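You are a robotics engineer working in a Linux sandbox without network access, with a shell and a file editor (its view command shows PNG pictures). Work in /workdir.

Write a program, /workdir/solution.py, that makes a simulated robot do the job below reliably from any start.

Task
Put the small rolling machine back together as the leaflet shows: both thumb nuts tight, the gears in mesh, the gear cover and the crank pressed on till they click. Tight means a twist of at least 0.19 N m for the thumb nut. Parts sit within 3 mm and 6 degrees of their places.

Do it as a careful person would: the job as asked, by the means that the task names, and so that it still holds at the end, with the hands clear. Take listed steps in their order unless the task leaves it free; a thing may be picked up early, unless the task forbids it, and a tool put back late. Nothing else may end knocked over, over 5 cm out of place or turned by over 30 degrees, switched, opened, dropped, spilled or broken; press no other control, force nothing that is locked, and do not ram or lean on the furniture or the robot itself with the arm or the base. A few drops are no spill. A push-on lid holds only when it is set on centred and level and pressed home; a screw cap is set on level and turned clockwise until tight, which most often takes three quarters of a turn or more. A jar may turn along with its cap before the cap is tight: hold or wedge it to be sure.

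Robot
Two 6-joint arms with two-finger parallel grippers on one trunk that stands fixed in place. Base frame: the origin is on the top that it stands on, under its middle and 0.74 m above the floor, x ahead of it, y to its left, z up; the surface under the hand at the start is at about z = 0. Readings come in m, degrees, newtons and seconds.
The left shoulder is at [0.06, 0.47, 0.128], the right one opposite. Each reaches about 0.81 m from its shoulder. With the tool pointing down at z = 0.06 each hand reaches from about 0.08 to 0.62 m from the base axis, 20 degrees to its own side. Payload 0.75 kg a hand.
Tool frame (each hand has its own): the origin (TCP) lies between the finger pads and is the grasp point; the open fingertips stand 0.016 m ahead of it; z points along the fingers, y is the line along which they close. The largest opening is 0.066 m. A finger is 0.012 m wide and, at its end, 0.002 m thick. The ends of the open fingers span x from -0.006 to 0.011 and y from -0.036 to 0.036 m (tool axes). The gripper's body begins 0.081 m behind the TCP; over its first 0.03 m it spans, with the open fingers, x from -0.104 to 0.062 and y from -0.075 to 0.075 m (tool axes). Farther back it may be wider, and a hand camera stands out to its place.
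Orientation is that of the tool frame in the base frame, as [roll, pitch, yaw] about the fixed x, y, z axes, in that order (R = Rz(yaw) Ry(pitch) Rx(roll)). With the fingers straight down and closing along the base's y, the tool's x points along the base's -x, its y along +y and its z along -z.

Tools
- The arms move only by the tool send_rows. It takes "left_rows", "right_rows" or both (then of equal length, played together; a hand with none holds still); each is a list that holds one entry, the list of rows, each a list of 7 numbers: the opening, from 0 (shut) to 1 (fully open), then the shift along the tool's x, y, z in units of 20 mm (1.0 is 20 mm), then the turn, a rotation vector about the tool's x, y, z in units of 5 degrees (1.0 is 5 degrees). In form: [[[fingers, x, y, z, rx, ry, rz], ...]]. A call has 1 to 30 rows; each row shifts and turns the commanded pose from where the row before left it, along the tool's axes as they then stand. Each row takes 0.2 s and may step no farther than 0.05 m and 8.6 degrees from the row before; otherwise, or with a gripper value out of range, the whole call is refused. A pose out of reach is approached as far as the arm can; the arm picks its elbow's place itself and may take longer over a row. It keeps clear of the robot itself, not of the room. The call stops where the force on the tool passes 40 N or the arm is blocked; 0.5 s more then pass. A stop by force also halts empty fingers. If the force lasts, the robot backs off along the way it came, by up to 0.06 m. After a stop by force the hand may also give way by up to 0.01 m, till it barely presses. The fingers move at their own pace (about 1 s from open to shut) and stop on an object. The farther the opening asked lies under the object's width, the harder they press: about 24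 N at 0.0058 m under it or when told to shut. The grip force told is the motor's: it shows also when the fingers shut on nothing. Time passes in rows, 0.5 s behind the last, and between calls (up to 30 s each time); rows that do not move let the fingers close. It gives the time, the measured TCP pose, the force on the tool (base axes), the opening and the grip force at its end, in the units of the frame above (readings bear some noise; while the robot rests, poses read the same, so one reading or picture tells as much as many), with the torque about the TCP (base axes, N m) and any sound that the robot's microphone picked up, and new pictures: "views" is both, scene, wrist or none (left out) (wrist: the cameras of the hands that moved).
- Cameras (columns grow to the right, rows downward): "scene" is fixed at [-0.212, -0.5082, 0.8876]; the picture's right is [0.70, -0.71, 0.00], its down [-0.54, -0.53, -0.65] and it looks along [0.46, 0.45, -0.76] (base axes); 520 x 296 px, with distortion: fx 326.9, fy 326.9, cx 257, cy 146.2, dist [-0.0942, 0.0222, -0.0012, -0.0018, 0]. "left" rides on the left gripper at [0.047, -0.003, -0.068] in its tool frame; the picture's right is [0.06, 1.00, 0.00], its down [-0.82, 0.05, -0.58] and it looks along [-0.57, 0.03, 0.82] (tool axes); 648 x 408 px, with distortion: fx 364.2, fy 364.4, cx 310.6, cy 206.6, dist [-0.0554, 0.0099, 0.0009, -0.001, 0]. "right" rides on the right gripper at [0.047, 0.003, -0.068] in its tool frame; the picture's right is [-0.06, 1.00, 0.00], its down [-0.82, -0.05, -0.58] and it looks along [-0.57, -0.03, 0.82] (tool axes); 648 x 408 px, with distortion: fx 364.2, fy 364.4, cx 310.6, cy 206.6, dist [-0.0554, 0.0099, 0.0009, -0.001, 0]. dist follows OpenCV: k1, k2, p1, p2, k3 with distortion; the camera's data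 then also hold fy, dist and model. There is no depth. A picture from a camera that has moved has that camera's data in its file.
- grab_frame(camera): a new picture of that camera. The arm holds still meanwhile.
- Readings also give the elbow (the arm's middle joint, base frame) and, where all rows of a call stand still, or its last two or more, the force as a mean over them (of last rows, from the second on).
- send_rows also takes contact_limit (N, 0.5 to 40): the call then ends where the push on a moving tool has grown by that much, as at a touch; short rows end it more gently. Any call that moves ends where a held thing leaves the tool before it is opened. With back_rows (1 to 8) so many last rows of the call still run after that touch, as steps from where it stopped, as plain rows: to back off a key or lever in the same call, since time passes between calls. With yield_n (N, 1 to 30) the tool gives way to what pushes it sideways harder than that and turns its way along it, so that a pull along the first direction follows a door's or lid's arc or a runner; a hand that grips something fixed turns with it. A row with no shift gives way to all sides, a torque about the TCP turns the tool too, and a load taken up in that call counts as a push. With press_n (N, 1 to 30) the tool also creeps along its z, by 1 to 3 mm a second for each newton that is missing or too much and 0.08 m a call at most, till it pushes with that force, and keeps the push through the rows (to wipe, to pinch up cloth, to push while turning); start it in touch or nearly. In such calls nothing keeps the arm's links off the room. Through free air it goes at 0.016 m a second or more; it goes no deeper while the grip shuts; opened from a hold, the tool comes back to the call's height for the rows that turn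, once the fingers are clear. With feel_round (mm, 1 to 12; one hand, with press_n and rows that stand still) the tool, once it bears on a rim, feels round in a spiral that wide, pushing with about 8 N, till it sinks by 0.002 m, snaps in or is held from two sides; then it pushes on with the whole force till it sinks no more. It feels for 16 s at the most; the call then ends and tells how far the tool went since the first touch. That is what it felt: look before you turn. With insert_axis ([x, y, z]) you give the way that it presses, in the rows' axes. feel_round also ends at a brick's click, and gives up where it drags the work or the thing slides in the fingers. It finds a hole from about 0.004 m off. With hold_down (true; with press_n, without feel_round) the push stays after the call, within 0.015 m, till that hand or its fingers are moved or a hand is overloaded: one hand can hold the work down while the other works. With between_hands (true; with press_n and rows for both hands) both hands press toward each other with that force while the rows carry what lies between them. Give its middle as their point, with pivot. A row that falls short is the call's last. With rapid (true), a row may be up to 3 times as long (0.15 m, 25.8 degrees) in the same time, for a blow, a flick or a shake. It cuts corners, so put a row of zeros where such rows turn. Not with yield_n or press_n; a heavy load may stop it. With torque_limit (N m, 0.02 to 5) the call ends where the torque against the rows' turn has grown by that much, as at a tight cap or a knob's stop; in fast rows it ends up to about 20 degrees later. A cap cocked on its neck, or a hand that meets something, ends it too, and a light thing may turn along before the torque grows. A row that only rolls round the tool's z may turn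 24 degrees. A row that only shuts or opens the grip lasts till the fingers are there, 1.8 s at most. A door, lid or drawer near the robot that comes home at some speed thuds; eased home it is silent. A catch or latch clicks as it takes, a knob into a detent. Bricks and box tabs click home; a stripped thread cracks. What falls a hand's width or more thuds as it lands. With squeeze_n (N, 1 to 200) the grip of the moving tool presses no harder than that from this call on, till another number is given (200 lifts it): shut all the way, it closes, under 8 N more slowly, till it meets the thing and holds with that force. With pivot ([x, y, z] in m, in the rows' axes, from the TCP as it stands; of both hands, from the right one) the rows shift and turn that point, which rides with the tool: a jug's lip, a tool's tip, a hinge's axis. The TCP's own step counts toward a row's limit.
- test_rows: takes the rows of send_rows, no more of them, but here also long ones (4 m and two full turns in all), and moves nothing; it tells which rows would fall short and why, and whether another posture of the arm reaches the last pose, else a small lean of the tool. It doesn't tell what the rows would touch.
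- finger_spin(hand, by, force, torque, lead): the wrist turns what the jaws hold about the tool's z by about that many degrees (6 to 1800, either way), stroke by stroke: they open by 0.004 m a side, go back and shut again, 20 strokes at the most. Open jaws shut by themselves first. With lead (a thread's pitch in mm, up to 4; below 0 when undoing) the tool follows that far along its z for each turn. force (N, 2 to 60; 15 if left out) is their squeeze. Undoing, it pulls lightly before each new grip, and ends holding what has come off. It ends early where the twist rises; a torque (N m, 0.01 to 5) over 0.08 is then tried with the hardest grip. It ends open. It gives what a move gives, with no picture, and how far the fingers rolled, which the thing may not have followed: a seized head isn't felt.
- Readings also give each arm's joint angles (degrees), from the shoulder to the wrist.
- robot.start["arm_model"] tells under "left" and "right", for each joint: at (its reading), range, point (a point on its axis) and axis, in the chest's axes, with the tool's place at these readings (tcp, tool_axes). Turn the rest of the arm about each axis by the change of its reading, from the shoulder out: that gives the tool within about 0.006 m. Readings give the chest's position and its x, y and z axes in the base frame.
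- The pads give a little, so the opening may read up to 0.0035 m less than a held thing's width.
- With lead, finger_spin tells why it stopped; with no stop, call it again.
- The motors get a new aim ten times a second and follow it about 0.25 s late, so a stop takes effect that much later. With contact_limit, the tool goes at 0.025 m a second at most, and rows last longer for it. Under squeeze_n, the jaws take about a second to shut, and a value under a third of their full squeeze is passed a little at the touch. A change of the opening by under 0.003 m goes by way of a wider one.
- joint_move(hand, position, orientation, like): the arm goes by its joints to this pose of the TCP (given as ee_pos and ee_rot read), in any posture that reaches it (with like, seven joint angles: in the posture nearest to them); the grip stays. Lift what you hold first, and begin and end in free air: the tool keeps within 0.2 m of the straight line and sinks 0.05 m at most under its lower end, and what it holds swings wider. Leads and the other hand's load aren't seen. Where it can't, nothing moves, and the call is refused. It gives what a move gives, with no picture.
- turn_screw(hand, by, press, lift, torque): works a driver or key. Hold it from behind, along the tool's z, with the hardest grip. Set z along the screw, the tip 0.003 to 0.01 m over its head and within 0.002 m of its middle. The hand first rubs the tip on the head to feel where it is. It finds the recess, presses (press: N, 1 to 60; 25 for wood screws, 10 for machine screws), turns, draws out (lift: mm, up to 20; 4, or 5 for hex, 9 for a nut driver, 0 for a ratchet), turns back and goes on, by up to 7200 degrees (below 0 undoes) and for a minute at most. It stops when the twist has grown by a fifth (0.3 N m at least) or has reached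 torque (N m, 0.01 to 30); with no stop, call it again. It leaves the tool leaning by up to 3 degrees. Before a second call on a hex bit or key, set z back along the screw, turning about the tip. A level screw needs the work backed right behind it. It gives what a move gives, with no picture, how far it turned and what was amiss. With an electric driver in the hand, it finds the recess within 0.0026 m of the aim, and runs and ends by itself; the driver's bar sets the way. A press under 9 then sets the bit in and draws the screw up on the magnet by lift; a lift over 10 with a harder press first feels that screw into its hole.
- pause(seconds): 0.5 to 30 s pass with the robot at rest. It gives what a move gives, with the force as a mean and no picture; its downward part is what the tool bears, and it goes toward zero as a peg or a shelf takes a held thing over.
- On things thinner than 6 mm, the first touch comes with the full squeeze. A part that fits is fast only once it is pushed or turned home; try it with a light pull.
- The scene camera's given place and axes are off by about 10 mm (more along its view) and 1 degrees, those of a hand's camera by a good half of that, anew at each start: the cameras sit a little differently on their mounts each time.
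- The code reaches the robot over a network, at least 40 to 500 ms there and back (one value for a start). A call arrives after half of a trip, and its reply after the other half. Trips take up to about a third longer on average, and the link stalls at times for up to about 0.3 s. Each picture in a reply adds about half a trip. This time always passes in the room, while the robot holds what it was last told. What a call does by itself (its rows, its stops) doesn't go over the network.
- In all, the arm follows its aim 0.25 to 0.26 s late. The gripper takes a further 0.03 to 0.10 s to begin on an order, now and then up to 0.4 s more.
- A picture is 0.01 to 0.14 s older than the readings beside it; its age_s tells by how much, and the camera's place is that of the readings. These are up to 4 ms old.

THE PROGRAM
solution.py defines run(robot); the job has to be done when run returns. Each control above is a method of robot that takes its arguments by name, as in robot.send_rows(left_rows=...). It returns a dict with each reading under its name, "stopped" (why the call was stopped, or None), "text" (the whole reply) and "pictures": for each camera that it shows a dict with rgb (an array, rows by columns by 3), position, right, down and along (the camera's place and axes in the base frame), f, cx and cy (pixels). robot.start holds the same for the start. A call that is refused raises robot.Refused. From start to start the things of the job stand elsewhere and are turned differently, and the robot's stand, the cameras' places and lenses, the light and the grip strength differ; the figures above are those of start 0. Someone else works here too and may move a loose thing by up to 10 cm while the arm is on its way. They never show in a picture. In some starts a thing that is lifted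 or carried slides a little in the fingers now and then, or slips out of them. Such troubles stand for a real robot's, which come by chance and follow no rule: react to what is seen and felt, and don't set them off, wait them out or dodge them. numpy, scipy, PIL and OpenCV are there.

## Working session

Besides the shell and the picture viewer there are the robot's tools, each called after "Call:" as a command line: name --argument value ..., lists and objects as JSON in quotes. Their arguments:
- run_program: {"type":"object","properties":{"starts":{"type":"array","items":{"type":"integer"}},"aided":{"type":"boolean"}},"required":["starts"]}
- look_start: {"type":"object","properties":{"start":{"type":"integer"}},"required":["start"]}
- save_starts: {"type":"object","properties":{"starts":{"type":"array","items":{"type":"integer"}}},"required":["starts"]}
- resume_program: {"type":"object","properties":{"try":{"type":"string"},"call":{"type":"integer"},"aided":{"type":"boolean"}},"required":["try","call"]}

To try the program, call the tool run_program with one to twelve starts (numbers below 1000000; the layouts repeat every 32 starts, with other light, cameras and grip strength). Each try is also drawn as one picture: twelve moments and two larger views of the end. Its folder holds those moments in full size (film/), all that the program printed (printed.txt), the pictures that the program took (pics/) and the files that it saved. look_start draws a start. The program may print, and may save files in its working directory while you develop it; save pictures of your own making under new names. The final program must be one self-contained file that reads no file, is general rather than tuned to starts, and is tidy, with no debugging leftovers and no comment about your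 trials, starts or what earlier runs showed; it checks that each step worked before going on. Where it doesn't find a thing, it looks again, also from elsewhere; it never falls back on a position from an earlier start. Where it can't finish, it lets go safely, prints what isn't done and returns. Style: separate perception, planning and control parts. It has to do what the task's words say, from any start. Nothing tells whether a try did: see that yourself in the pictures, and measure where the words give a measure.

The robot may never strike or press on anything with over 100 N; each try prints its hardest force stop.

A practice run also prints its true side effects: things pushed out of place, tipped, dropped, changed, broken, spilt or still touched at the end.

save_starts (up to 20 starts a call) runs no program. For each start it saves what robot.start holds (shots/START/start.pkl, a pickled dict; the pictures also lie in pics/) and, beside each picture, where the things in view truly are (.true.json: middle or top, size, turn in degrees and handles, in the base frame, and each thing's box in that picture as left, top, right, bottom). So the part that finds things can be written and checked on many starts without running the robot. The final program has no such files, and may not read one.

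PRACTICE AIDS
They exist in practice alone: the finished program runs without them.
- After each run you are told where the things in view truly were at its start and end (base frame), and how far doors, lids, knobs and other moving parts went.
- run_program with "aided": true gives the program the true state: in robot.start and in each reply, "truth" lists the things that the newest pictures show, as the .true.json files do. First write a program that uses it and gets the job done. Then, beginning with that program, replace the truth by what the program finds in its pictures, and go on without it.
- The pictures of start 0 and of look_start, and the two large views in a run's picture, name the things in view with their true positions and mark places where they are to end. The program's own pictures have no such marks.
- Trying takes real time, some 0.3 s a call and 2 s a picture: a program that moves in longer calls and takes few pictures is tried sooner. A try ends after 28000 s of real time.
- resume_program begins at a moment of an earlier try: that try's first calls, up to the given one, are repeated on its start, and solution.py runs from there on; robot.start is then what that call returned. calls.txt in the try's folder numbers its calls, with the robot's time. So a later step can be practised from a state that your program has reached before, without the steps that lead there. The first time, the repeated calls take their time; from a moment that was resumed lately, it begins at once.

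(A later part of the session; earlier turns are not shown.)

```bash
cd /workdir; ls; ls src tools runs; cat src/a_base.py
```

```text
pics
runs
shots
solution.py
src
start0
tools
v
runs:
002_start1
004_start0
005_start17
005_start4
005_start7
006_start0
006_start9
007_start0
008_start0

src:
a_base.py
b_shapes.py
c_kit.py
d_vision.py

tools:
core.py
fingers.py
hous.py
kin.py
lay.py
layplot.py
mont.py
t_cal.py
xlib.py
"""Put the small rolling machine together.

The file has four parts: geometry and the models of robot and kit, perception,
planning, and control with the steps of the leaflet.  Lengths are in metres,
angles in radians, and poses are 4 x 4 matrices.
"""
import itertools
from dataclasses import dataclass

import cv2
import numpy as np
from scipy.spatial.transform import Rotation

MM = 1e-3
DEG = np.pi / 180
X, Y, Z = np.eye(3)


class Trouble(Exception):
    """A step did not work out."""


# ---------------------------------------------------------------------------
# Geometry
# ---------------------------------------------------------------------------

def rot(vector):
    return cv2.Rodrigues(np.asarray(vector, float))[0]


def rotvec(R):
    return Rotation.from_matrix(R).as_rotvec()


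def pose(R=np.eye(3), p=(0, 0, 0)):
    T = np.eye(4)
    T[:3, :3] = R
    T[:3, 3] = p
    return T


def shift(x=0.0, y=0.0, z=0.0):
    return pose(p=(x, y, z))


def upright(p, yaw=0.0):
    return pose(rot(yaw * Z), p)


def twist(x):
    return pose(rot(x[3:6]), x[:3])


def inv(T):
    return pose(T[:3, :3].T, -T[:3, :3].T @ T[:3, 3])


def apply(T, points):
    return np.asarray(points) @ T[:3, :3].T + T[:3, 3]


def norm(v):
    return np.linalg.norm(v, axis=-1)


def unit(v):
    return v / (norm(v)[..., None] + 1e-12)


def wrap(angle, period=2 * np.pi):
    return (angle + period / 2) % period - period / 2


def yaw_of(T):
    return np.arctan2(T[1, 0] - T[0, 1], T[0, 0] + T[1, 1])


def lean_of(T):
    return np.arccos(np.clip(T[2, 2], -1, 1))


def blend(A, B, t):
    """The pose a fraction t of the way from A to B."""
    R = A[:3, :3] @ rot(t * rotvec(A[:3, :3].T @ B[:3, :3]))
    return pose(R, A[:3, 3] + t * (B[:3, 3] - A[:3, 3]))


def sigmas(*values):
    """Three lengths in mm and three angles in degrees, as a twist."""
    return np.array(values, float) * np.repeat([MM, DEG], 3)


# ---------------------------------------------------------------------------
# The arm's kinematics
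# ---------------------------------------------------------------------------

class Chain:
    """One arm: the pose that its joints read, and the pose that it truly has."""

    ELBOW = np.array([0.0594, 0.0, 0.3])
    FOREARM = 0.3
    HAND = 0.1995
    LOW = np.array([-150, -70, 24, -120, 12, -168]) * DEG
    HIGH = np.array([150, 66, 168, 120, 121, 168]) * DEG

    def __init__(self, side, shoulder):
        self.sign = 1 if side == "left" else -1
        self.shoulder = np.array(shoulder, float)
        self.offsets = np.zeros(6)
        self.sag = np.zeros(3)

    def links(self, q):
        """The tool's pose, and the axis of each joint with a point on it."""
        s = self.sign
        waist = rot(-s * q[0] * Z)
        upper = waist @ rot(q[1] * Y)
        fore = upper @ rot(q[2] * Y)
        roll = fore @ rot(-s * q[3] * Z)
        hand = roll @ rot(q[4] * Y) @ rot(-s * q[5] * Z)
        elbow = self.shoulder + upper @ self.ELBOW
        wrist = elbow + self.FOREARM * fore[:, 2]
        axes = np.array([-s * Z, waist[:, 1], waist[:, 1], -s * fore[:, 2], roll[:, 1], -s * hand[:, 2]])
        points = np.array([self.shoulder, self.shoulder, elbow, wrist, wrist, wrist])
        return pose(hand, wrist + self.HAND * hand[:, 2]), axes, points

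    def forward(self, q):
        return self.links(q)[0]

    def inverse(self, T):
        """Joints for a pose, elbow up and wrist bent down; None beyond the arm's length."""
        s = self.sign
        w = T[:3, 3] - self.HAND * T[:3, 2] - self.shoulder
        upper, far = norm(self.ELBOW), norm(w)
        if not 0.05 < far < upper + self.FOREARM:
            return None
        knee = np.arctan2(self.ELBOW[0], self.ELBOW[2])
        inner = np.arccos((upper ** 2 + far ** 2 - self.FOREARM ** 2) / (2 * upper * far))
        bend = np.arccos((far ** 2 - upper ** 2 - self.FOREARM ** 2) / (2 * upper * self.FOREARM))
        heading = np.arctan2(w[1], w[0])
        lift = np.arctan2(norm(w[:2]), w[2]) - inner - knee
        M = (rot(heading * Z) @ rot((lift + bend + knee) * Y)).T @ T[:3, :3]
        return np.array([-s * heading, lift, bend + knee, -s * np.arctan2(M[1, 2], M[0, 2]),
                         np.arccos(np.clip(M[2, 2], -1, 1)), -s * np.arctan2(M[2, 1], -M[2, 0])])

    def jacobian(self, q, point=None):
        T, axes, points = self.links(q)
        point = T[:3, 3] if point is None else point
        return np.vstack([np.cross(axes, point - points).T, axes.T])

    def slack(self, q, offsets=None, sag=None):
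        """How far each joint truly stands from its reading."""
        slack = np.array(self.offsets if offsets is None else offsets)
        sag = self.sag if sag is None else sag
        upper, fore = np.sin(q[1] + 0.2), np.sin(q[1] + q[2])
        hand = fore * np.cos(q[4]) + np.cos(q[1] + q[2]) * np.sin(q[4]) * np.cos(q[3])
        slack[[1, 2, 4]] += sag * [upper + 0.6 * fore, fore - 1, hand]
        return slack

    def true_pose(self, q):
        return self.forward(q + self.slack(q))

    def joints_for(self, T):
        """The readings at which the tool truly has this pose; None if out of reach."""
        true = self.inverse(T)
        if true is None:
            return None
        q = true - self.slack(true - self.offsets)
        return q if np.all(q > self.LOW) and np.all(q < self.HIGH) else None
```

```bash
cd /workdir; cat src/b_shapes.py src/c_kit.py src/d_vision.py
```

```text
# ---------------------------------------------------------------------------
# Shapes: what a thing looks like, and the room that it takes
# ---------------------------------------------------------------------------

class Shape:
    """Edges for the camera and solids for hiding and collisions; built in mm.

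    An edge's sign is 1 where it is darker on its inner side, -1 where it is
    brighter there, and 0 where that depends on the background.
    """

    def __init__(self, name, pitch=1.5):
        self.name, self.pitch = name, pitch
        self.points, self.tangents, self.signs = np.zeros((0, 3)), np.zeros((0, 3)), np.zeros(0)
        self.flanks, self.cylinders, self.boxes = [], [], []

    def _add(self, points, tangents, sign):
        self.points = np.vstack([self.points, points * MM])
        self.tangents = np.vstack([self.tangents, tangents])
        self.signs = np.r_[self.signs, np.full(len(points), sign)]
        return self

    def line(self, a, b, sign=0, pitch=None):
        a, b = np.array(a, float), np.array(b, float)
        n = max(1, int(norm(b - a) / (pitch or self.pitch)) - 1)
        t = np.arange(1, n + 1)[:, None] / (n + 1)
        return self._add(a + t * (b - a), np.tile(unit(b - a), (n, 1)), sign)

    def frame(self, hx, hy, z, x=0, sign=0, pitch=None):
        corners = [(x - hx, -hy, z), (x + hx, -hy, z), (x + hx, hy, z), (x - hx, hy, z)]
        for a, b in zip(corners, corners[1:] + corners[:1]):
            self.line(a, b, sign, pitch)
        return self

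    def ring(self, r, z, x=0, sign=0):
        a = np.linspace(0, 2 * np.pi, max(16, int(2 * np.pi * r / self.pitch)), endpoint=False)
        c, s = np.cos(a), np.sin(a)
        return self._add(np.c_[x + r * c, r * s, z + 0 * a], np.c_[-s, c, 0 * a], sign)

    def flank(self, r, z0, z1, x=0, pitch=None):
        """The two lines along which a cylinder stands out from its background."""
        n = max(2, int((z1 - z0) / (pitch or self.pitch)))
        self.flanks.append((x * MM, r * MM, (z0 + (np.arange(n) + 0.5) * (z1 - z0) / n) * MM))
        return self

    def cylinder(self, r, z0, z1, x=0):
        self.cylinders.append(np.array([x, r, z0, z1]) * MM)
        return self

    def box(self, hx, hy, z0, z1, x=0, y=0):
        self.boxes.append(np.array([[x - hx, y - hy, z0], [x + hx, y + hy, z1]]) * MM)
        return self

    def edges(self, eye):
        """Points, tangents and signs of the edges as seen from a place in the shape's frame."""
        points, tangents, signs = [self.points], [self.tangents], [self.signs]
        for x, r, heights in self.flanks:
            to_eye = eye[:2] - [x, 0]
            if norm(to_eye) < 1.3 * r:
                continue
            for side in (-1, 1):
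                a = np.arctan2(to_eye[1], to_eye[0]) + side * np.arccos(r / norm(to_eye))
                points.append(np.c_[x + r * np.cos(a) + 0 * heights, r * np.sin(a) + 0 * heights, heights])
                tangents.append(np.tile(Z, (len(heights), 1)))
                signs.append(0 * heights)
        return np.vstack(points), np.vstack(tangents), np.concatenate(signs)

    def hides(self, points, eye, grow):
        """Which points the solids, grown by so much, hide from the eye."""
        ray = eye - points
        ray[np.abs(ray) < 1e-9] = 1e-9
        hidden = np.zeros(len(points), bool)
        for low, high in self.boxes:
            t0, t1 = (low - grow - points) / ray, (high + grow - points) / ray
            enter, leave = np.minimum(t0, t1).max(1), np.maximum(t0, t1).min(1)
            hidden |= np.maximum(enter, 0) < np.minimum(leave, 1)
        for x, r, z0, z1 in self.cylinders:
            p, d = points[:, :2] - [x, 0], ray[:, :2]
            dd = (d * d).sum(1)
            middle = -(p * d).sum(1) / dd
            half = np.sqrt(np.maximum(middle ** 2 - ((p * p).sum(1) - (r + grow) ** 2) / dd, 0))
            t0, t1 = (z0 - grow - points[:, 2]) / ray[:, 2], (z1 + grow - points[:, 2]) / ray[:, 2]
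            enter = np.maximum(middle - half, np.minimum(t0, t1))
            leave = np.minimum(middle + half, np.maximum(t0, t1))
            hidden |= np.maximum(enter, 0) < np.minimum(leave, 1)
        return hidden


def finger_shape(opening):
    """The outlines that the fingers show to their own camera, in the tool's frame."""
    shape = Shape("fingers", 1.2)
    for side in (1, -1):
        def at(x, y, z):
            return x, side * (y + opening / MM / 2), z
        shape.line(at(-1.2, 0, 16), at(6.5, 0, 16), -side, 1.0)
        shape.line(at(-1.2, 0, 16), at(-25.5, 6.7, -50.3), side, 2.2)
        shape.line(at(8.92, 2.13, 15), at(12.0, 8.87, -0.4), -side, 1.0)
    return shape


# The kit.  Each part has its origin on its axis in its lowest face, z up.
DECK = 26            # top of the housing's base
ROD_X, SLOT_X, ROLLER_X = 54, 32, 13
ROD_TOP = 156


def housing_shape():
    shape = Shape("end housing", 2.0).frame(66, 33, DECK, pitch=4).box(66, 33, 0, DECK)
    shape.ring(6.45, DECK, ROLLER_X, 1).ring(4.4, DECK, -ROLLER_X, 1)
    for side in (-1, 1):
        shape.frame(3.4, 10.45, DECK, side * SLOT_X, 1, 3).cylinder(3, DECK, ROD_TOP, side * ROD_X)
        shape.flank(2.95, DECK + 8, 138, side * ROD_X, 5).ring(2.5, ROD_TOP, side * ROD_X)
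    return shape


HOUSING = housing_shape()


# ---------------------------------------------------------------------------
# Perception: fitting a shape to a picture
# ---------------------------------------------------------------------------

LINEAR = ((np.arange(256) / 255) ** 2.2).astype(np.float32)


def sample(image, pixels):
    pixels = np.ascontiguousarray(pixels, np.float32)
    return cv2.remap(image, pixels, None, cv2.INTER_LINEAR, borderMode=cv2.BORDER_REPLICATE)


class Picture:
    """A picture in linear light with its lens, and where the camera stood."""

    def __init__(self, data):
        self.rgb = np.asarray(data["rgb"], np.uint8)
        light = cv2.GaussianBlur(LINEAR[self.rgb], (0, 0), 0.6)
        self.light = light * np.float32(0.25 / max(np.percentile(light[::4, ::4, 1], 65), 0.01))
        self.size = np.array(self.rgb.shape[1::-1])
        self.focal = np.array([data["f"], data.get("fy", data["f"])])
        self.centre = np.array([data["cx"], data["cy"]])
        self.lens = np.array(data.get("dist", np.zeros(5)), float)
        u, _, v = np.linalg.svd(np.c_[data["right"], data["down"], data["along"]])
        self.pose = pose(u @ v, data["position"])
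        self.free = np.zeros(self.rgb.shape[:2], np.float32)
        self.free[3:-3, 3:-3] = 1
        self.joints = None
        self._maps = {}

    def project(self, points):
        """Pixels of points in the camera's frame."""
        depth = np.maximum(points[..., 2], 0.004)
        x, y = points[..., 0] / depth, points[..., 1] / depth
        r = np.minimum(x * x + y * y, 2)
        k1, k2, p1, p2, k3 = self.lens
        bent = np.stack([x * k + 2 * p1 * x * y + p2 * (r + 2 * x * x),
                         y * k + 2 * p2 * x * y + p1 * (r + 2 * y * y)], -1)
        return bent * self.focal + self.centre

    def pixels(self, points):
        """Pixels of points in the base frame."""
        return self.project(apply(inv(self.pose), points))

    def shows(self, points):
        return sample(self.free, self.pixels(np.atleast_2d(points))[None])[0] > 0.99

    def mask_fingers(self, mount, opening):
        outline = np.array([[30, 70, -36], [30, 14, -36], [15.9, 17.4, -20], [8.9, 2.1, 15.5], [8.7, 0, 16],
                            [-1.2, 0, 16], [-25.5, 6.7, -50.3]]) * MM + opening / 2 * Y
        covered = np.zeros(self.free.shape, np.uint8)
        for side in (1, -1):
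            pixels = self.project(apply(inv(mount), outline * [1, side, 1]))
            border = self.centre[0] + side * 2000
            polygon = np.vstack([pixels, [[pixels[-1, 0], 900], [border, 900], [border, pixels[0, 1]]]])
            cv2.fillPoly(covered, [np.clip(polygon, -3000, 3000).astype(np.int32)], 1)
        self.free[cv2.dilate(covered, np.ones((7, 7), np.uint8)) > 0] = 0

    def edge_map(self, blur):
        """Smoothed edge directions: two channels regardless of sign, two with it."""
        if 0 not in self._maps:
            tone = np.sqrt(self.light) * 255
            gx, gy = cv2.Sobel(tone, -1, 1, 0) / 4, cv2.Sobel(tone, -1, 0, 1) / 4
            energy = (gx * gx + gy * gy).sum(2)
            scale = self.free / (energy + 20.0 ** 2)
            signed = self.free / np.sqrt(3 * (energy + 40.0 ** 2))
            self._maps[0] = np.dstack([(gx * gx - gy * gy).sum(2) * scale, 2 * (gx * gy).sum(2) * scale,
                                       gx.sum(2) * signed, gy.sum(2) * signed])
        if blur not in self._maps:
            self._maps[blur] = cv2.GaussianBlur(self._maps[0], (0, 0), blur) * np.float32(np.hypot(1, blur / 1.5))
        return self._maps[blur]

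    def find_edges(self, pixels, normals, signs, reach):
        """How far along its normal each pixel is from the likeliest edge, and that edge's strength."""
        half = np.ceil(reach.max()) + 2
        steps = np.arange(-half - 1, half + 1.1, 0.5)
        along = normals[:, ::-1] * [1, -1]
        line = pixels[:, None] + steps[None, :, None] * normals[:, None]
        light = sum(sample(self.light, line + k * along[:, None]) for k in (-1, 0, 1)) / 3
        tone = np.sqrt(light) * 255
        change, steps = tone[:, 4:] - tone[:, :-4], steps[2:-2]
        strength = norm(change) * (change.sum(2) * signs[:, None] >= 0)
        peaks = np.zeros_like(strength)
        peaks[:, 1:-1] = strength[:, 1:-1] * (strength[:, 1:-1] >= np.maximum(strength[:, :-2], strength[:, 2:]))
        liking = np.minimum(peaks, 50 + 0.1 * peaks) * np.exp(-(steps / reach[:, None]) ** 2)
        liking *= np.abs(steps) <= reach[:, None] + 0.25
        rows, best = np.arange(len(pixels)), liking.argmax(1)
        slope = norm(light[:, 4:] - light[:, :-4])
        near = np.clip(best[:, None] + np.arange(-2, 3), 1, len(steps) - 2)
        top = near[rows, slope[rows[:, None], near].argmax(1)]
        a, b, c = slope[rows, top - 1], slope[rows, top], slope[rows, top + 1]
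        offset = steps[top] + 0.5 * np.clip(0.5 * (a - c) / np.minimum(a - 2 * b + c, -1e-9), -1, 1)
        return offset, peaks[rows, best] * (liking[rows, best] > 0)


@dataclass
class Fit:
    pose: np.ndarray        # of the thing, in the base frame
    information: np.ndarray  # what the edges tell of a twist in the thing's frame
    spread: np.ndarray      # root of the twist's covariance afterwards
    support: float          # share of the edge points in view that lie on an edge
    count: int              # edge points in view


def spread_about(pivot, *values):
    """Root of a twist's covariance: so many mm along, and degrees about, axes through a pivot."""
    T = pivot if np.ndim(pivot) == 2 else pose(p=pivot)
    R, p = T[:3, :3], T[:3, 3]
    return np.block([[R, np.cross(p, R.T).T], [np.zeros((3, 3)), R]]) * sigmas(*values)


def visible_edges(picture, shape, T, others):
    eye = picture.pose[:3, 3]
    own_eye = apply(inv(T), eye)
    points, tangents, signs = shape.edges(own_eye)
    seen = ~shape.hides(points, own_eye, -0.35 * MM)
    for other, place in others:
        seen &= ~other.hides(apply(inv(place) @ T, points), apply(inv(place), eye), 0.6 * MM)
    return points[seen], tangents[seen], signs[seen]


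def linearise(picture, T, points, tangents):
    """Pixels, edge normals, and how a twist of the thing moves each pixel along its normal."""
    to_camera = inv(picture.pose) @ T
    pixels = picture.project(apply(to_camera, points))
    moves = np.stack([picture.project(apply(to_camera, points + 1e-5 * e)) - pixels for e in (X, Y, Z)], 1) / 1e-5
    along = unit(np.einsum("nk,nkc->nc", tangents, moves))
    normals = along[:, ::-1] * [-1, 1]
    slopes = np.einsum("nkc,nc->nk", moves, normals)
    return pixels, normals, np.hstack([slopes, np.cross(points, slopes)])


def search(picture, shape, T, spread, others):
    """The best pose within the spread, by annealing a cloud of poses on the edge map."""
    rng = np.random.default_rng(0)
    points, tangents, signs = visible_edges(picture, shape, T, others)
    near = norm((picture.pixels(apply(T, points)) - picture.centre) / picture.size) < 0.8
    chosen = rng.permutation(np.flatnonzero(near))[:220]
    if len(chosen) < 8:
        return np.zeros(spread.shape[1])
    points, tangents, signs = points[chosen], tangents[chosen], signs[chosen]
    _, normals, J = linearise(picture, T, points, tangents)
    J = J @ spread
    wobble = np.sqrt(np.mean((J * J).sum(1)))
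    if wobble < 0.7:
        return np.zeros(spread.shape[1])
    nx, ny = normals.T
    plain = signs == 0
    wanted = np.c_[(nx * nx - ny * ny) * plain, 2 * nx * ny * plain, nx * signs, ny * signs].astype(np.float32)
    to_camera = inv(picture.pose) @ T

    def scores(cloud, blur):
        twists = cloud @ spread.T
        R = (to_camera[:3, :3] @ Rotation.from_rotvec(twists[:, 3:]).as_matrix()).astype(np.float32)
        moved = points.astype(np.float32) @ R.transpose(0, 2, 1)
        moved += apply(to_camera, twists[:, :3])[:, None].astype(np.float32)
        found = np.einsum("snc,nc->sn", sample(picture.edge_map(blur), picture.project(moved)), wanted)
        return np.minimum(found, 0.9).mean(1) - 0.003 * (cloud * cloud).sum(1)

    blurs = [b for b in (8, 4, 2) if b < wobble / 2] + [1, 1]
    cloud = rng.normal(size=(3000 if wobble > 4 else 800, spread.shape[1])) * 1.2
    cloud[0] = 0
    for blur in blurs:
        root = np.linalg.cholesky(np.linalg.inv(np.eye(J.shape[1]) + J.T @ J / len(J) / (0.6 * blur) ** 2))
        for keep in (40, 15):
            elite = cloud[np.argsort(-scores(cloud, blur))[:keep]]
            cloud = np.vstack([elite, np.repeat(elite, 400 // keep, 0)])
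            cloud[keep:] += rng.normal(size=cloud[keep:].shape) @ root.T * rng.uniform(0.2, 1, (len(cloud) - keep, 1))
    return cloud[np.argmax(scores(cloud, 1))]


def locate(picture, shape, guess, spread, others=()):
    """Fit a shape to a picture, from a guess of its pose and the spread of that guess."""
    k = spread.shape[1]
    z = search(picture, shape, guess, spread, others)
    for reach in (3.0, 2.0, 1.5, 1.5):
        T = guess @ twist(spread @ z)
        points, tangents, signs = visible_edges(picture, shape, T, others)
        seen = picture.shows(apply(T, points)) if len(points) else np.zeros(0, bool)
        if seen.sum() < 8:
            return Fit(guess, np.zeros((6, 6)), spread, 0.0, int(seen.sum()))
        pixels, normals, J = linearise(picture, T, points[seen], tangents[seen])
        offset, strength = picture.find_edges(pixels, normals, signs[seen], np.full(len(pixels), reach))
        trust = strength ** 2 / (strength ** 2 + 14.0 ** 2) / 0.45 ** 2
        A, step = J @ spread, np.zeros(k)
        for _ in range(5):
            miss = offset - A @ step
            weight = trust / (1 + (miss / (0.35 * reach)) ** 2) ** 2
            H = A.T @ (A * weight[:, None]) + np.eye(k)
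            step = np.linalg.solve(H, A.T @ (weight * offset) - z)
        z = z + step
    support = np.mean((np.abs(miss) < 0.9) * np.minimum(strength / 16, 1))
    after = spread @ np.linalg.cholesky(np.linalg.inv(H))
    return Fit(guess @ twist(spread @ z), J.T @ (J * weight[:, None]), after, float(support), len(pixels))


# ---------------------------------------------------------------------------
# Perception: calibrating a hand's camera and its arm
# ---------------------------------------------------------------------------

def fit_mount(shots, mount):
    """How the camera sits on the hand, from (picture, opening) pairs that show the fingers."""
    tool = inv(mount)
    spread = spread_about(mount, 5, 5, 7, 0.5, 0.5, 0.5)
    support = []
    for picture, opening in shots:
        picture.pose = np.eye(4)
        fit = locate(picture, finger_shape(opening), tool, spread)
        support.append(fit.support)
        if fit.support > 0.7:
            tool, spread = fit.pose, fit.spread
    if max(support) <= 0.7:
        raise Trouble("the hand's camera does not show its fingers")
    return inv(tool)


class Calibration:
    """Joint offsets, sag and camera mount of an arm, from views of one thing on the table."""

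    PRIOR = np.r_[np.array([1.5, 0.35, 0.35, 3, 3, 4, 0.2, 0.2, 0.3]) * DEG,
                  sigmas(0.5, 0.15, 0.4, 0.1, 0.3, 0.2), sigmas(30, 30, 0.3, 0.02, 0.02, 10)]
    SCATTER = np.diag(sigmas(0.25, 0.25, 0.25, 0.06, 0.06, 0.06) ** 2)

    def __init__(self, chain, mount, landmark):
        self.chain, self.first_mount, self.first_landmark = chain, mount, landmark
        self.x = np.r_[chain.offsets, chain.sag, np.zeros(12)]
        self.root = np.diag(self.PRIOR)
        self.views = []

    def mount(self, x=None):
        return twist((self.x if x is None else x)[9:15]) @ self.first_mount

    def landmark(self, x=None):
        return self.first_landmark @ twist((self.x if x is None else x)[15:])

    def seen_from(self, q, x):
        return inv(self.chain.forward(q + self.chain.slack(q, x[:6], x[6:9])) @ self.mount(x)) @ self.landmark(x)

    def miss(self, q, seen, x):
        D = inv(seen) @ self.seen_from(q, x)
        return np.r_[D[:3, 3], rotvec(D[:3, :3])]

    def slopes(self, q, seen):
        here = self.miss(q, seen, self.x)
        return np.array([self.miss(q, seen, self.x + e) - here for e in 1e-6 * np.eye(len(self.x))]).T / 1e-6

    def spread(self, q):
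        """How far off the landmark may appear from these joints."""
        A = self.slopes(q, self.seen_from(q, self.x)) @ self.root
        return np.linalg.cholesky(2 * A @ A.T + 9 * self.SCATTER)

    def add(self, q, seen, information):
        covariance = np.linalg.inv(information + np.eye(6)) + self.SCATTER
        self.views.append((q, seen, np.linalg.inv(np.linalg.cholesky(covariance))))
        for _ in range(4):
            H, b = np.diag(self.PRIOR ** -2), self.x / self.PRIOR ** 2
            for joints, found, whiten in self.views:
                r, A = whiten @ self.miss(joints, found, self.x), whiten @ self.slopes(joints, found)
                weight = 1 / (1 + r @ r / 30) if len(self.views) > 3 else 1
                H, b = H + weight * A.T @ A, b + weight * A.T @ r
            self.x = self.x - np.linalg.solve(H, b)
        self.root = np.linalg.cholesky(np.linalg.inv(H))
        self.chain.offsets, self.chain.sag = self.x[:6], self.x[6:9]
```

```bash
cd /workdir; cat tools/xlib.py; cat tools/t_cal.py; cat tools/mont.py; cat solution.py; cat shots/0/pics/000_scene.true.json | head -150; ls shots/0 shots/0/pics
```

```text
import numpy as np, pickle, time, json
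from scipy.spatial.transform import Rotation as Rot
np.set_printoptions(precision=4,suppress=True,linewidth=200)
def rpy(a): return Rot.from_euler('xyz',a,degrees=True).as_matrix()
def rv(v): return Rot.from_rotvec(v).as_matrix()
def Rz(d): return rv([0,0,np.radians(d)])
def Ry(d): return rv([0,np.radians(d),0])
def Rx(d): return rv([np.radians(d),0,0])
DOWN=np.diag([-1.,1,-1])
LOG=[]
class Arm:
    def __init__(s,robot,side):
        s.r=robot;s.side=side;s.last=robot.start
        s.p,s.R=s.meas();s.g=1.0
    def meas(s): return np.array(s.last[s.side+'_ee_pos']),rpy(s.last[s.side+'_ee_rot'])
    def go(s,p=None,R=None,g=None,step=0.03,ang=7,hold=1,**kw):
        p=s.p if p is None else np.array(p,float);R=s.R if R is None else R;g=s.g if g is None else g
        w=Rot.from_matrix(s.R.T@R).as_rotvec()
        n=max(1,int(np.ceil(max(np.linalg.norm(p-s.p)/step,np.degrees(np.linalg.norm(w))/ang))))
        rows=[];Rc=s.R
        for i in range(n):
            rows.append([g,*(Rc.T@(p-s.p)/n/0.02),*(np.degrees(w)/n/5)]);Rc=Rc@rv(w/n)
        rows+=[[g,0,0,0,0,0,0]]*hold
        rows=[[float(x) for x in r] for r in rows]
        while rows:
            k=dict(kw)
            if len(rows)>30:k.pop('views',None)
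            s.last=s.r.send_rows(**{s.side+'_rows':[rows[:30]]},**k);rows=rows[30:]
            if s.last['stopped']: print('STOP',s.last['stopped']);break
        s.p,s.R,s.g=p,R,g
        mp,mR=s.meas()
        print(s.side,'t',s.last['clock'],'cmd',p,'err mm',(mp-p)*1e3,'deg',np.degrees(Rot.from_matrix(mR@R.T).as_rotvec()),'F',s.last[s.side+'_contact_force'],'q',s.last[s.side+'_joint angles'],'wall %.1f'%(time.time()-T0))
        if kw.get('views'): LOG.append(dict(s.last,cmd=(p,R),side=s.side))
        return s.last
    def look(s,target,campos,up,**kw):
        """camera at campos looks at target; tool x as near to up as may be"""
        a=np.array(target,float)-campos;a/=np.linalg.norm(a)
        u=np.array(up,float);u-=a*(u@a);u/=np.linalg.norm(u)
        at=np.array([-0.57,0,0.82]);at/=np.linalg.norm(at);ut=np.array([at[2],0,-at[0]])
        R=np.c_[a,u,np.cross(a,u)]@np.c_[at,ut,np.cross(at,ut)].T
        return s.go(np.array(campos)-R@[0.047,0,-0.068],R,views='wrist',**kw)
T0=time.time()
def dump(n='log.pkl'): pickle.dump(LOG,open(n,'wb'))
import sys,pickle,time
exec(''.join(open(f'src/{n}.py').read() for n in('a_base','b_shapes','c_kit','d_vision')))
np.set_printoptions(precision=2,suppress=True,linewidth=200)
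def tool(d,side): return pose(Rotation.from_euler('xyz',d[side+'_ee_rot'],degrees=True).as_matrix(),d[side+'_ee_pos'])
for s in(4,7,17):
    L=pickle.load(open(f'runs/005_start{s}/log.pkl','rb'));t0=time.time()
    m0=inv(tool(L[0],'left'))@Picture(L[0]['pictures']['left']).pose
    m=fit_mount([(Picture(L[i]['pictures']['left']),L[i]['left_opening']) for i in(0,4,6)],m0);D=inv(m0)@m;print(D[:3,3]*1e3,rotvec(D[:3,:3])/DEG,time.time()-t0)
    t=[t for d in L for t in d['truth'] if t['name']=='end housing'][0];H=upright([*t['centre'][:2],0],t['yaw']*DEG)
    ch=Chain('left',[.06,.47,.128]);cal=Calibration(ch,m,H);o=[]
    for k,d in enumerate(L[16:][::3]+L[17:][::3]):
        p=Picture(d['pictures']['left']);q=ch.inverse(tool(d,'left'));p.mask_fingers(m,.066);p.pose=ch.true_pose(q)@cal.mount()
        f=locate(p,HOUSING,cal.landmark(),cal.spread(q) if k else spread_about(inv(H)@p.pose,5,5,5,2,2,3));D=inv(cal.landmark())@f.pose
        if k<3 or k%4==0:print(k,round(f.support,2),f.count,apply(D,[0,0,.1])*1e3-[0,0,100],rotvec(D[:3,:3])/DEG)
        if k<8:cal.add(q,inv(p.pose)@f.pose,f.information)
        else:o.append(np.r_[apply(D,[0,0,.1])*1e3-[0,0,100],rotvec(D[:3,:3])/DEG])
    print(s,cal.x[:9]/DEG,cal.x[9:]/np.tile(sigmas(1,1,1,1,1,1),2),np.sqrt(np.mean(np.square(o),0)),time.time()-t0)
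import sys,cv2,numpy as np
out=sys.argv[1];cols=int(sys.argv[2]);sc=float(sys.argv[3]);fs=sys.argv[4:]
ims=[]
for f in fs:
    im=cv2.imread(f); im=cv2.resize(im,None,fx=sc,fy=sc,interpolation=cv2.INTER_CUBIC if sc>1 else cv2.INTER_AREA)
    cv2.putText(im,f[-32:],(3,12),0,0.4,(0,255,255),1); ims.append(im)
h=max(i.shape[0] for i in ims);w=max(i.shape[1] for i in ims)
rows=(len(ims)+cols-1)//cols
M=np.zeros((rows*h,cols*w,3),np.uint8)
for k,i in enumerate(ims): M[k//cols*h:k//cols*h+i.shape[0],k%cols*w:k%cols*w+i.shape[1]]=i
cv2.imwrite(out,M)
"""Put the small rolling machine together.

The file has four parts: geometry and the models of robot and kit, perception,
planning, and control with the steps of the leaflet.  Lengths are in metres,
angles in radians, and poses are 4 x 4 matrices.
"""
import itertools
from dataclasses import dataclass

import cv2
import numpy as np
from scipy.spatial.transform import Rotation

MM = 1e-3
DEG = np.pi / 180
X, Y, Z = np.eye(3)


class Trouble(Exception):
    """A step did not work out."""


# ---------------------------------------------------------------------------
# Geometry
# ---------------------------------------------------------------------------

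def rot(vector):
    return cv2.Rodrigues(np.asarray(vector, float))[0]


def rotvec(R):
    return Rotation.from_matrix(R).as_rotvec()


def pose(R=np.eye(3), p=(0, 0, 0)):
    T = np.eye(4)
    T[:3, :3] = R
    T[:3, 3] = p
    return T


def shift(x=0.0, y=0.0, z=0.0):
    return pose(p=(x, y, z))


def upright(p, yaw=0.0):
    return pose(rot(yaw * Z), p)


def twist(x):
    return pose(rot(x[3:6]), x[:3])


def inv(T):
    return pose(T[:3, :3].T, -T[:3, :3].T @ T[:3, 3])


def apply(T, points):
    return np.asarray(points) @ T[:3, :3].T + T[:3, 3]


def norm(v):
    return np.linalg.norm(v, axis=-1)


def unit(v):
    return v / (norm(v)[..., None] + 1e-12)


def wrap(angle, period=2 * np.pi):
    return (angle + period / 2) % period - period / 2


def yaw_of(T):
    return np.arctan2(T[1, 0] - T[0, 1], T[0, 0] + T[1, 1])


def lean_of(T):
    return np.arccos(np.clip(T[2, 2], -1, 1))


def blend(A, B, t):
    """The pose a fraction t of the way from A to B."""
    R = A[:3, :3] @ rot(t * rotvec(A[:3, :3].T @ B[:3, :3]))
    return pose(R, A[:3, 3] + t * (B[:3, 3] - A[:3, 3]))


def sigmas(*values):
    """Three lengths in mm and three angles in degrees, as a twist."""
    return np.array(values, float) * np.repeat([MM, DEG], 3)


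# ---------------------------------------------------------------------------
# The arm's kinematics
# ---------------------------------------------------------------------------

class Chain:
    """One arm: the pose that its joints read, and the pose that it truly has."""

    ELBOW = np.array([0.0594, 0.0, 0.3])
    FOREARM = 0.3
    HAND = 0.1995
    LOW = np.array([-150, -70, 24, -120, 12, -168]) * DEG
    HIGH = np.array([150, 66, 168, 120, 121, 168]) * DEG

    def __init__(self, side, shoulder):
        self.sign = 1 if side == "left" else -1
        self.shoulder = np.array(shoulder, float)
        self.offsets = np.zeros(6)
        self.sag = np.zeros(3)

    def links(self, q):
        """The tool's pose, and the axis of each joint with a point on it."""
        s = self.sign
        waist = rot(-s * q[0] * Z)
        upper = waist @ rot(q[1] * Y)
        fore = upper @ rot(q[2] * Y)
        roll = fore @ rot(-s * q[3] * Z)
        hand = roll @ rot(q[4] * Y) @ rot(-s * q[5] * Z)
        elbow = self.shoulder + upper @ self.ELBOW
        wrist = elbow + self.FOREARM * fore[:, 2]
        axes = np.array([-s * Z, waist[:, 1], waist[:, 1], -s * fore[:, 2], roll[:, 1], -s * hand[:, 2]])
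        points = np.array([self.shoulder, self.shoulder, elbow, wrist, wrist, wrist])
        return pose(hand, wrist + self.HAND * hand[:, 2]), axes, points

    def forward(self, q):
        return self.links(q)[0]

    def inverse(self, T):
        """Joints for a pose, elbow up and wrist bent down; None beyond the arm's length."""
        s = self.sign
        w = T[:3, 3] - self.HAND * T[:3, 2] - self.shoulder
        upper, far = norm(self.ELBOW), norm(w)
        if not 0.05 < far < upper + self.FOREARM:
            return None
        knee = np.arctan2(self.ELBOW[0], self.ELBOW[2])
        inner = np.arccos((upper ** 2 + far ** 2 - self.FOREARM ** 2) / (2 * upper * far))
        bend = np.arccos((far ** 2 - upper ** 2 - self.FOREARM ** 2) / (2 * upper * self.FOREARM))
        heading = np.arctan2(w[1], w[0])
        lift = np.arctan2(norm(w[:2]), w[2]) - inner - knee
        M = (rot(heading * Z) @ rot((lift + bend + knee) * Y)).T @ T[:3, :3]
        return np.array([-s * heading, lift, bend + knee, -s * np.arctan2(M[1, 2], M[0, 2]),
                         np.arccos(np.clip(M[2, 2], -1, 1)), -s * np.arctan2(M[2, 1], -M[2, 0])])

    def jacobian(self, q, point=None):
        T, axes, points = self.links(q)
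        point = T[:3, 3] if point is None else point
        return np.vstack([np.cross(axes, point - points).T, axes.T])

    def slack(self, q, offsets=None, sag=None):
        """How far each joint truly stands from its reading."""
        slack = np.array(self.offsets if offsets is None else offsets)
        sag = self.sag if sag is None else sag
        upper, fore = np.sin(q[1] + 0.2), np.sin(q[1] + q[2])
        hand = fore * np.cos(q[4]) + np.cos(q[1] + q[2]) * np.sin(q[4]) * np.cos(q[3])
        slack[[1, 2, 4]] += sag * [upper + 0.6 * fore, fore - 1, hand]
        return slack

    def true_pose(self, q):
        return self.forward(q + self.slack(q))

    def joints_for(self, T):
        """The readings at which the tool truly has this pose; None if out of reach."""
        true = self.inverse(T)
        if true is None:
            return None
        q = true - self.slack(true - self.offsets)
        return q if np.all(q > self.LOW) and np.all(q < self.HIGH) else None
import pickle
LOG=[]
class Arm:
    def __init__(s,robot,side):
        s.r=robot;s.side=side;s.ch=Chain(side,[.06,.47 if side=='left' else -.47,.128]);s.take(robot.start);s.c=s.q.copy();s.g=1.;s.tag=''
    def take(s,d):
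        s.d=d;s.T=pose(Rotation.from_euler('xyz',d[s.side+'_ee_rot'],degrees=True).as_matrix(),d[s.side+'_ee_pos']);s.q=s.ch.inverse(s.T)
    def play(s,qs,**kw):
        rows=[];A=s.ch.forward(s.c)
        for q in qs:
            B=s.ch.forward(q);D=inv(A)@B;A=B;rows.append([s.g,*map(float,D[:3,3]/.02),*map(float,rotvec(D[:3,:3])/DEG/5)])
        s.take(s.r.send_rows(**{s.side+'_rows':[rows]},**kw));s.c=np.array(qs[-1])
        LOG.append(dict(tag=s.tag,c=s.c,q=s.q,F=s.d[s.side+'_contact_force'],M=s.d[s.side+'_wrist_torque'],t=s.d['clock'],stop=s.d['stopped']))
    def to(s,q,**kw):
        n=int(np.abs(q-s.c).max()/(1.6*DEG))+1;qs=[s.c+(q-s.c)*(i+1)/n for i in range(n)];[s.play(qs[i:i+30],**kw) for i in range(0,n,30)]
def run(robot):
    L=Arm(robot,'left');rng=np.random.default_rng(1)
    DOWN=np.diag([-1.,1,-1])
    for p in ([0.3,0.3,0.25],[0.3,0.07,0.2]):
        T=pose(rot(-.7*Z)@DOWN,p);q0=L.ch.inverse(T);L.tag='go';L.to(q0)
        L.tag='stairs'
        for k in list(range(1,7))+list(range(5,-7,-1))+list(range(-5,4)):L.play([q0+k*.2*DEG])
        L.tag='big'
        for k in range(8):L.to(q0+rng.choice([-1,1],6)*3*DEG);L.to(q0);L.play([q0]*3)
        L.tag='dither'
        for k in range(8):
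            L.to(q0+rng.choice([-1,1],6)*3*DEG)
            L.to(q0);L.play([q0+a*(-1)**i*DEG*np.array([.6,.8,.8,.5,.5,.6]) for i,a in enumerate(np.linspace(1.1,.2,10)) for _ in range(2)]+[q0])
    pickle.dump(LOG,open('log.pkl','wb'))
{"time_s": 0.0, "things": [{"name": "end housing", "centre": [0.145, 0.175, 0.078], "size": [0.132, 0.066, 0.156], "yaw": 84.0, "tilt": 0, "foot_top_z": [0.0, 0.156], "box": [171, 113, 209, 170]}, {"name": "long roller", "centre": [0.32, 0.36, 0.093], "size": [0.025, 0.025, 0.168], "yaw": -96.0, "tilt": 0, "foot_top_z": [0.009, 0.177], "box": [188, 69, 199, 103]}, {"name": "short roller", "centre": [0.314, 0.301, 0.085], "size": [0.025, 0.025, 0.152], "yaw": -96.0, "tilt": 0, "foot_top_z": [0.009, 0.161], "box": [197, 79, 208, 111]}, {"name": "side plate", "centre": [0.29, -0.109, 0.015], "size": [0.132, 0.054, 0.006], "yaw": -80.0, "tilt": 0, "foot_top_z": [0.012, 0.018], "box": [258, 159, 301, 189]}, {"name": "blue wiper", "centre": [0.25, 0.367, 0.066], "size": [0.006, 0.02, 0.12], "yaw": -96.0, "tilt": 0, "foot_top_z": [0.006, 0.126], "box": [173, 86, 183, 111]}, {"name": "spacer tube", "centre": [0.308, 0.241, 0.075], "size": [0.013, 0.012, 0.11], "yaw": -96.0, "tilt": 0, "foot_top_z": [0.02, 0.13], "box": [208, 94, 215, 118]}, {"name": "nylon bush", "centre": [0.212, 0.051, 0.007], "size": [0.021, 0.02, 0.014], "yaw": -7.0, "tilt": 0, "foot_top_z": [0.0, 0.014], "box": [225, 158, 231, 164]}, {"name": "brass gear", "centre": [0.234, 0.14, 0.005], "size": [0.03, 0.029, 0.01], "yaw": -57.0, "tilt": 0, "foot_top_z": [0.0, 0.01], "box": [212, 141, 220, 149]}, {"name": "blue wiper", "centre": [0.244, 0.307, 0.066], "size": [0.006, 0.02, 0.12], "yaw": -96.0, "tilt": 0, "foot_top_z": [0.006, 0.126], "box": [181, 94, 192, 119]}, {"name": "spacer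 tube", "centre": [0.238, 0.248, 0.075], "size": [0.013, 0.012, 0.11], "yaw": -96.0, "tilt": 0, "foot_top_z": [0.02, 0.13], "box": [191, 102, 200, 127]}, {"name": "nylon bush", "centre": [0.132, -0.183, 0.007], "size": [0.021, 0.02, 0.014], "yaw": 45.0, "tilt": 0, "foot_top_z": [0.0, 0.014], "box": [258, 216, 265, 224]}, {"name": "brass gear", "centre": [0.404, 0.074, 0.005], "size": [0.03, 0.029, 0.01], "yaw": 48.0, "tilt": 0, "foot_top_z": [0.0, 0.01], "box": [259, 126, 267, 133]}, {"name": "thumb nut", "centre": [0.283, 0.043, 0.009], "size": [0.025, 0.024, 0.017], "yaw": -78.0, "tilt": 0, "foot_top_z": [0.0, 0.017], "box": [241, 147, 249, 154]}, {"name": "thumb nut", "centre": [0.364, 0.006, 0.009], "size": [0.025, 0.024, 0.017], "yaw": -44.0, "tilt": 0, "foot_top_z": [0.0, 0.017], "box": [265, 140, 272, 147]}, {"name": "gear cover", "centre": [0.096, -0.286, 0.013], "size": [0.068, 0.042, 0.026], "yaw": -27.0, "tilt": 0, "foot_top_z": [0.0, 0.026], "box": [265, 238, 294, 263]}, {"name": "crank", "centre": [0.407, 0.241, 0.018], "size": [0.083, 0.018, 0.036], "yaw": -120.0, "tilt": 0, "foot_top_z": [0.0, 0.036], "box": [228, 99, 237, 116]}]}shots/0:
pics
start.pkl

shots/0/pics:
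000_left.json
000_left.png
000_left.true.json
000_right.json
000_right.png
000_right.true.json
000_scene.json
000_scene.png
000_scene.true.json
```

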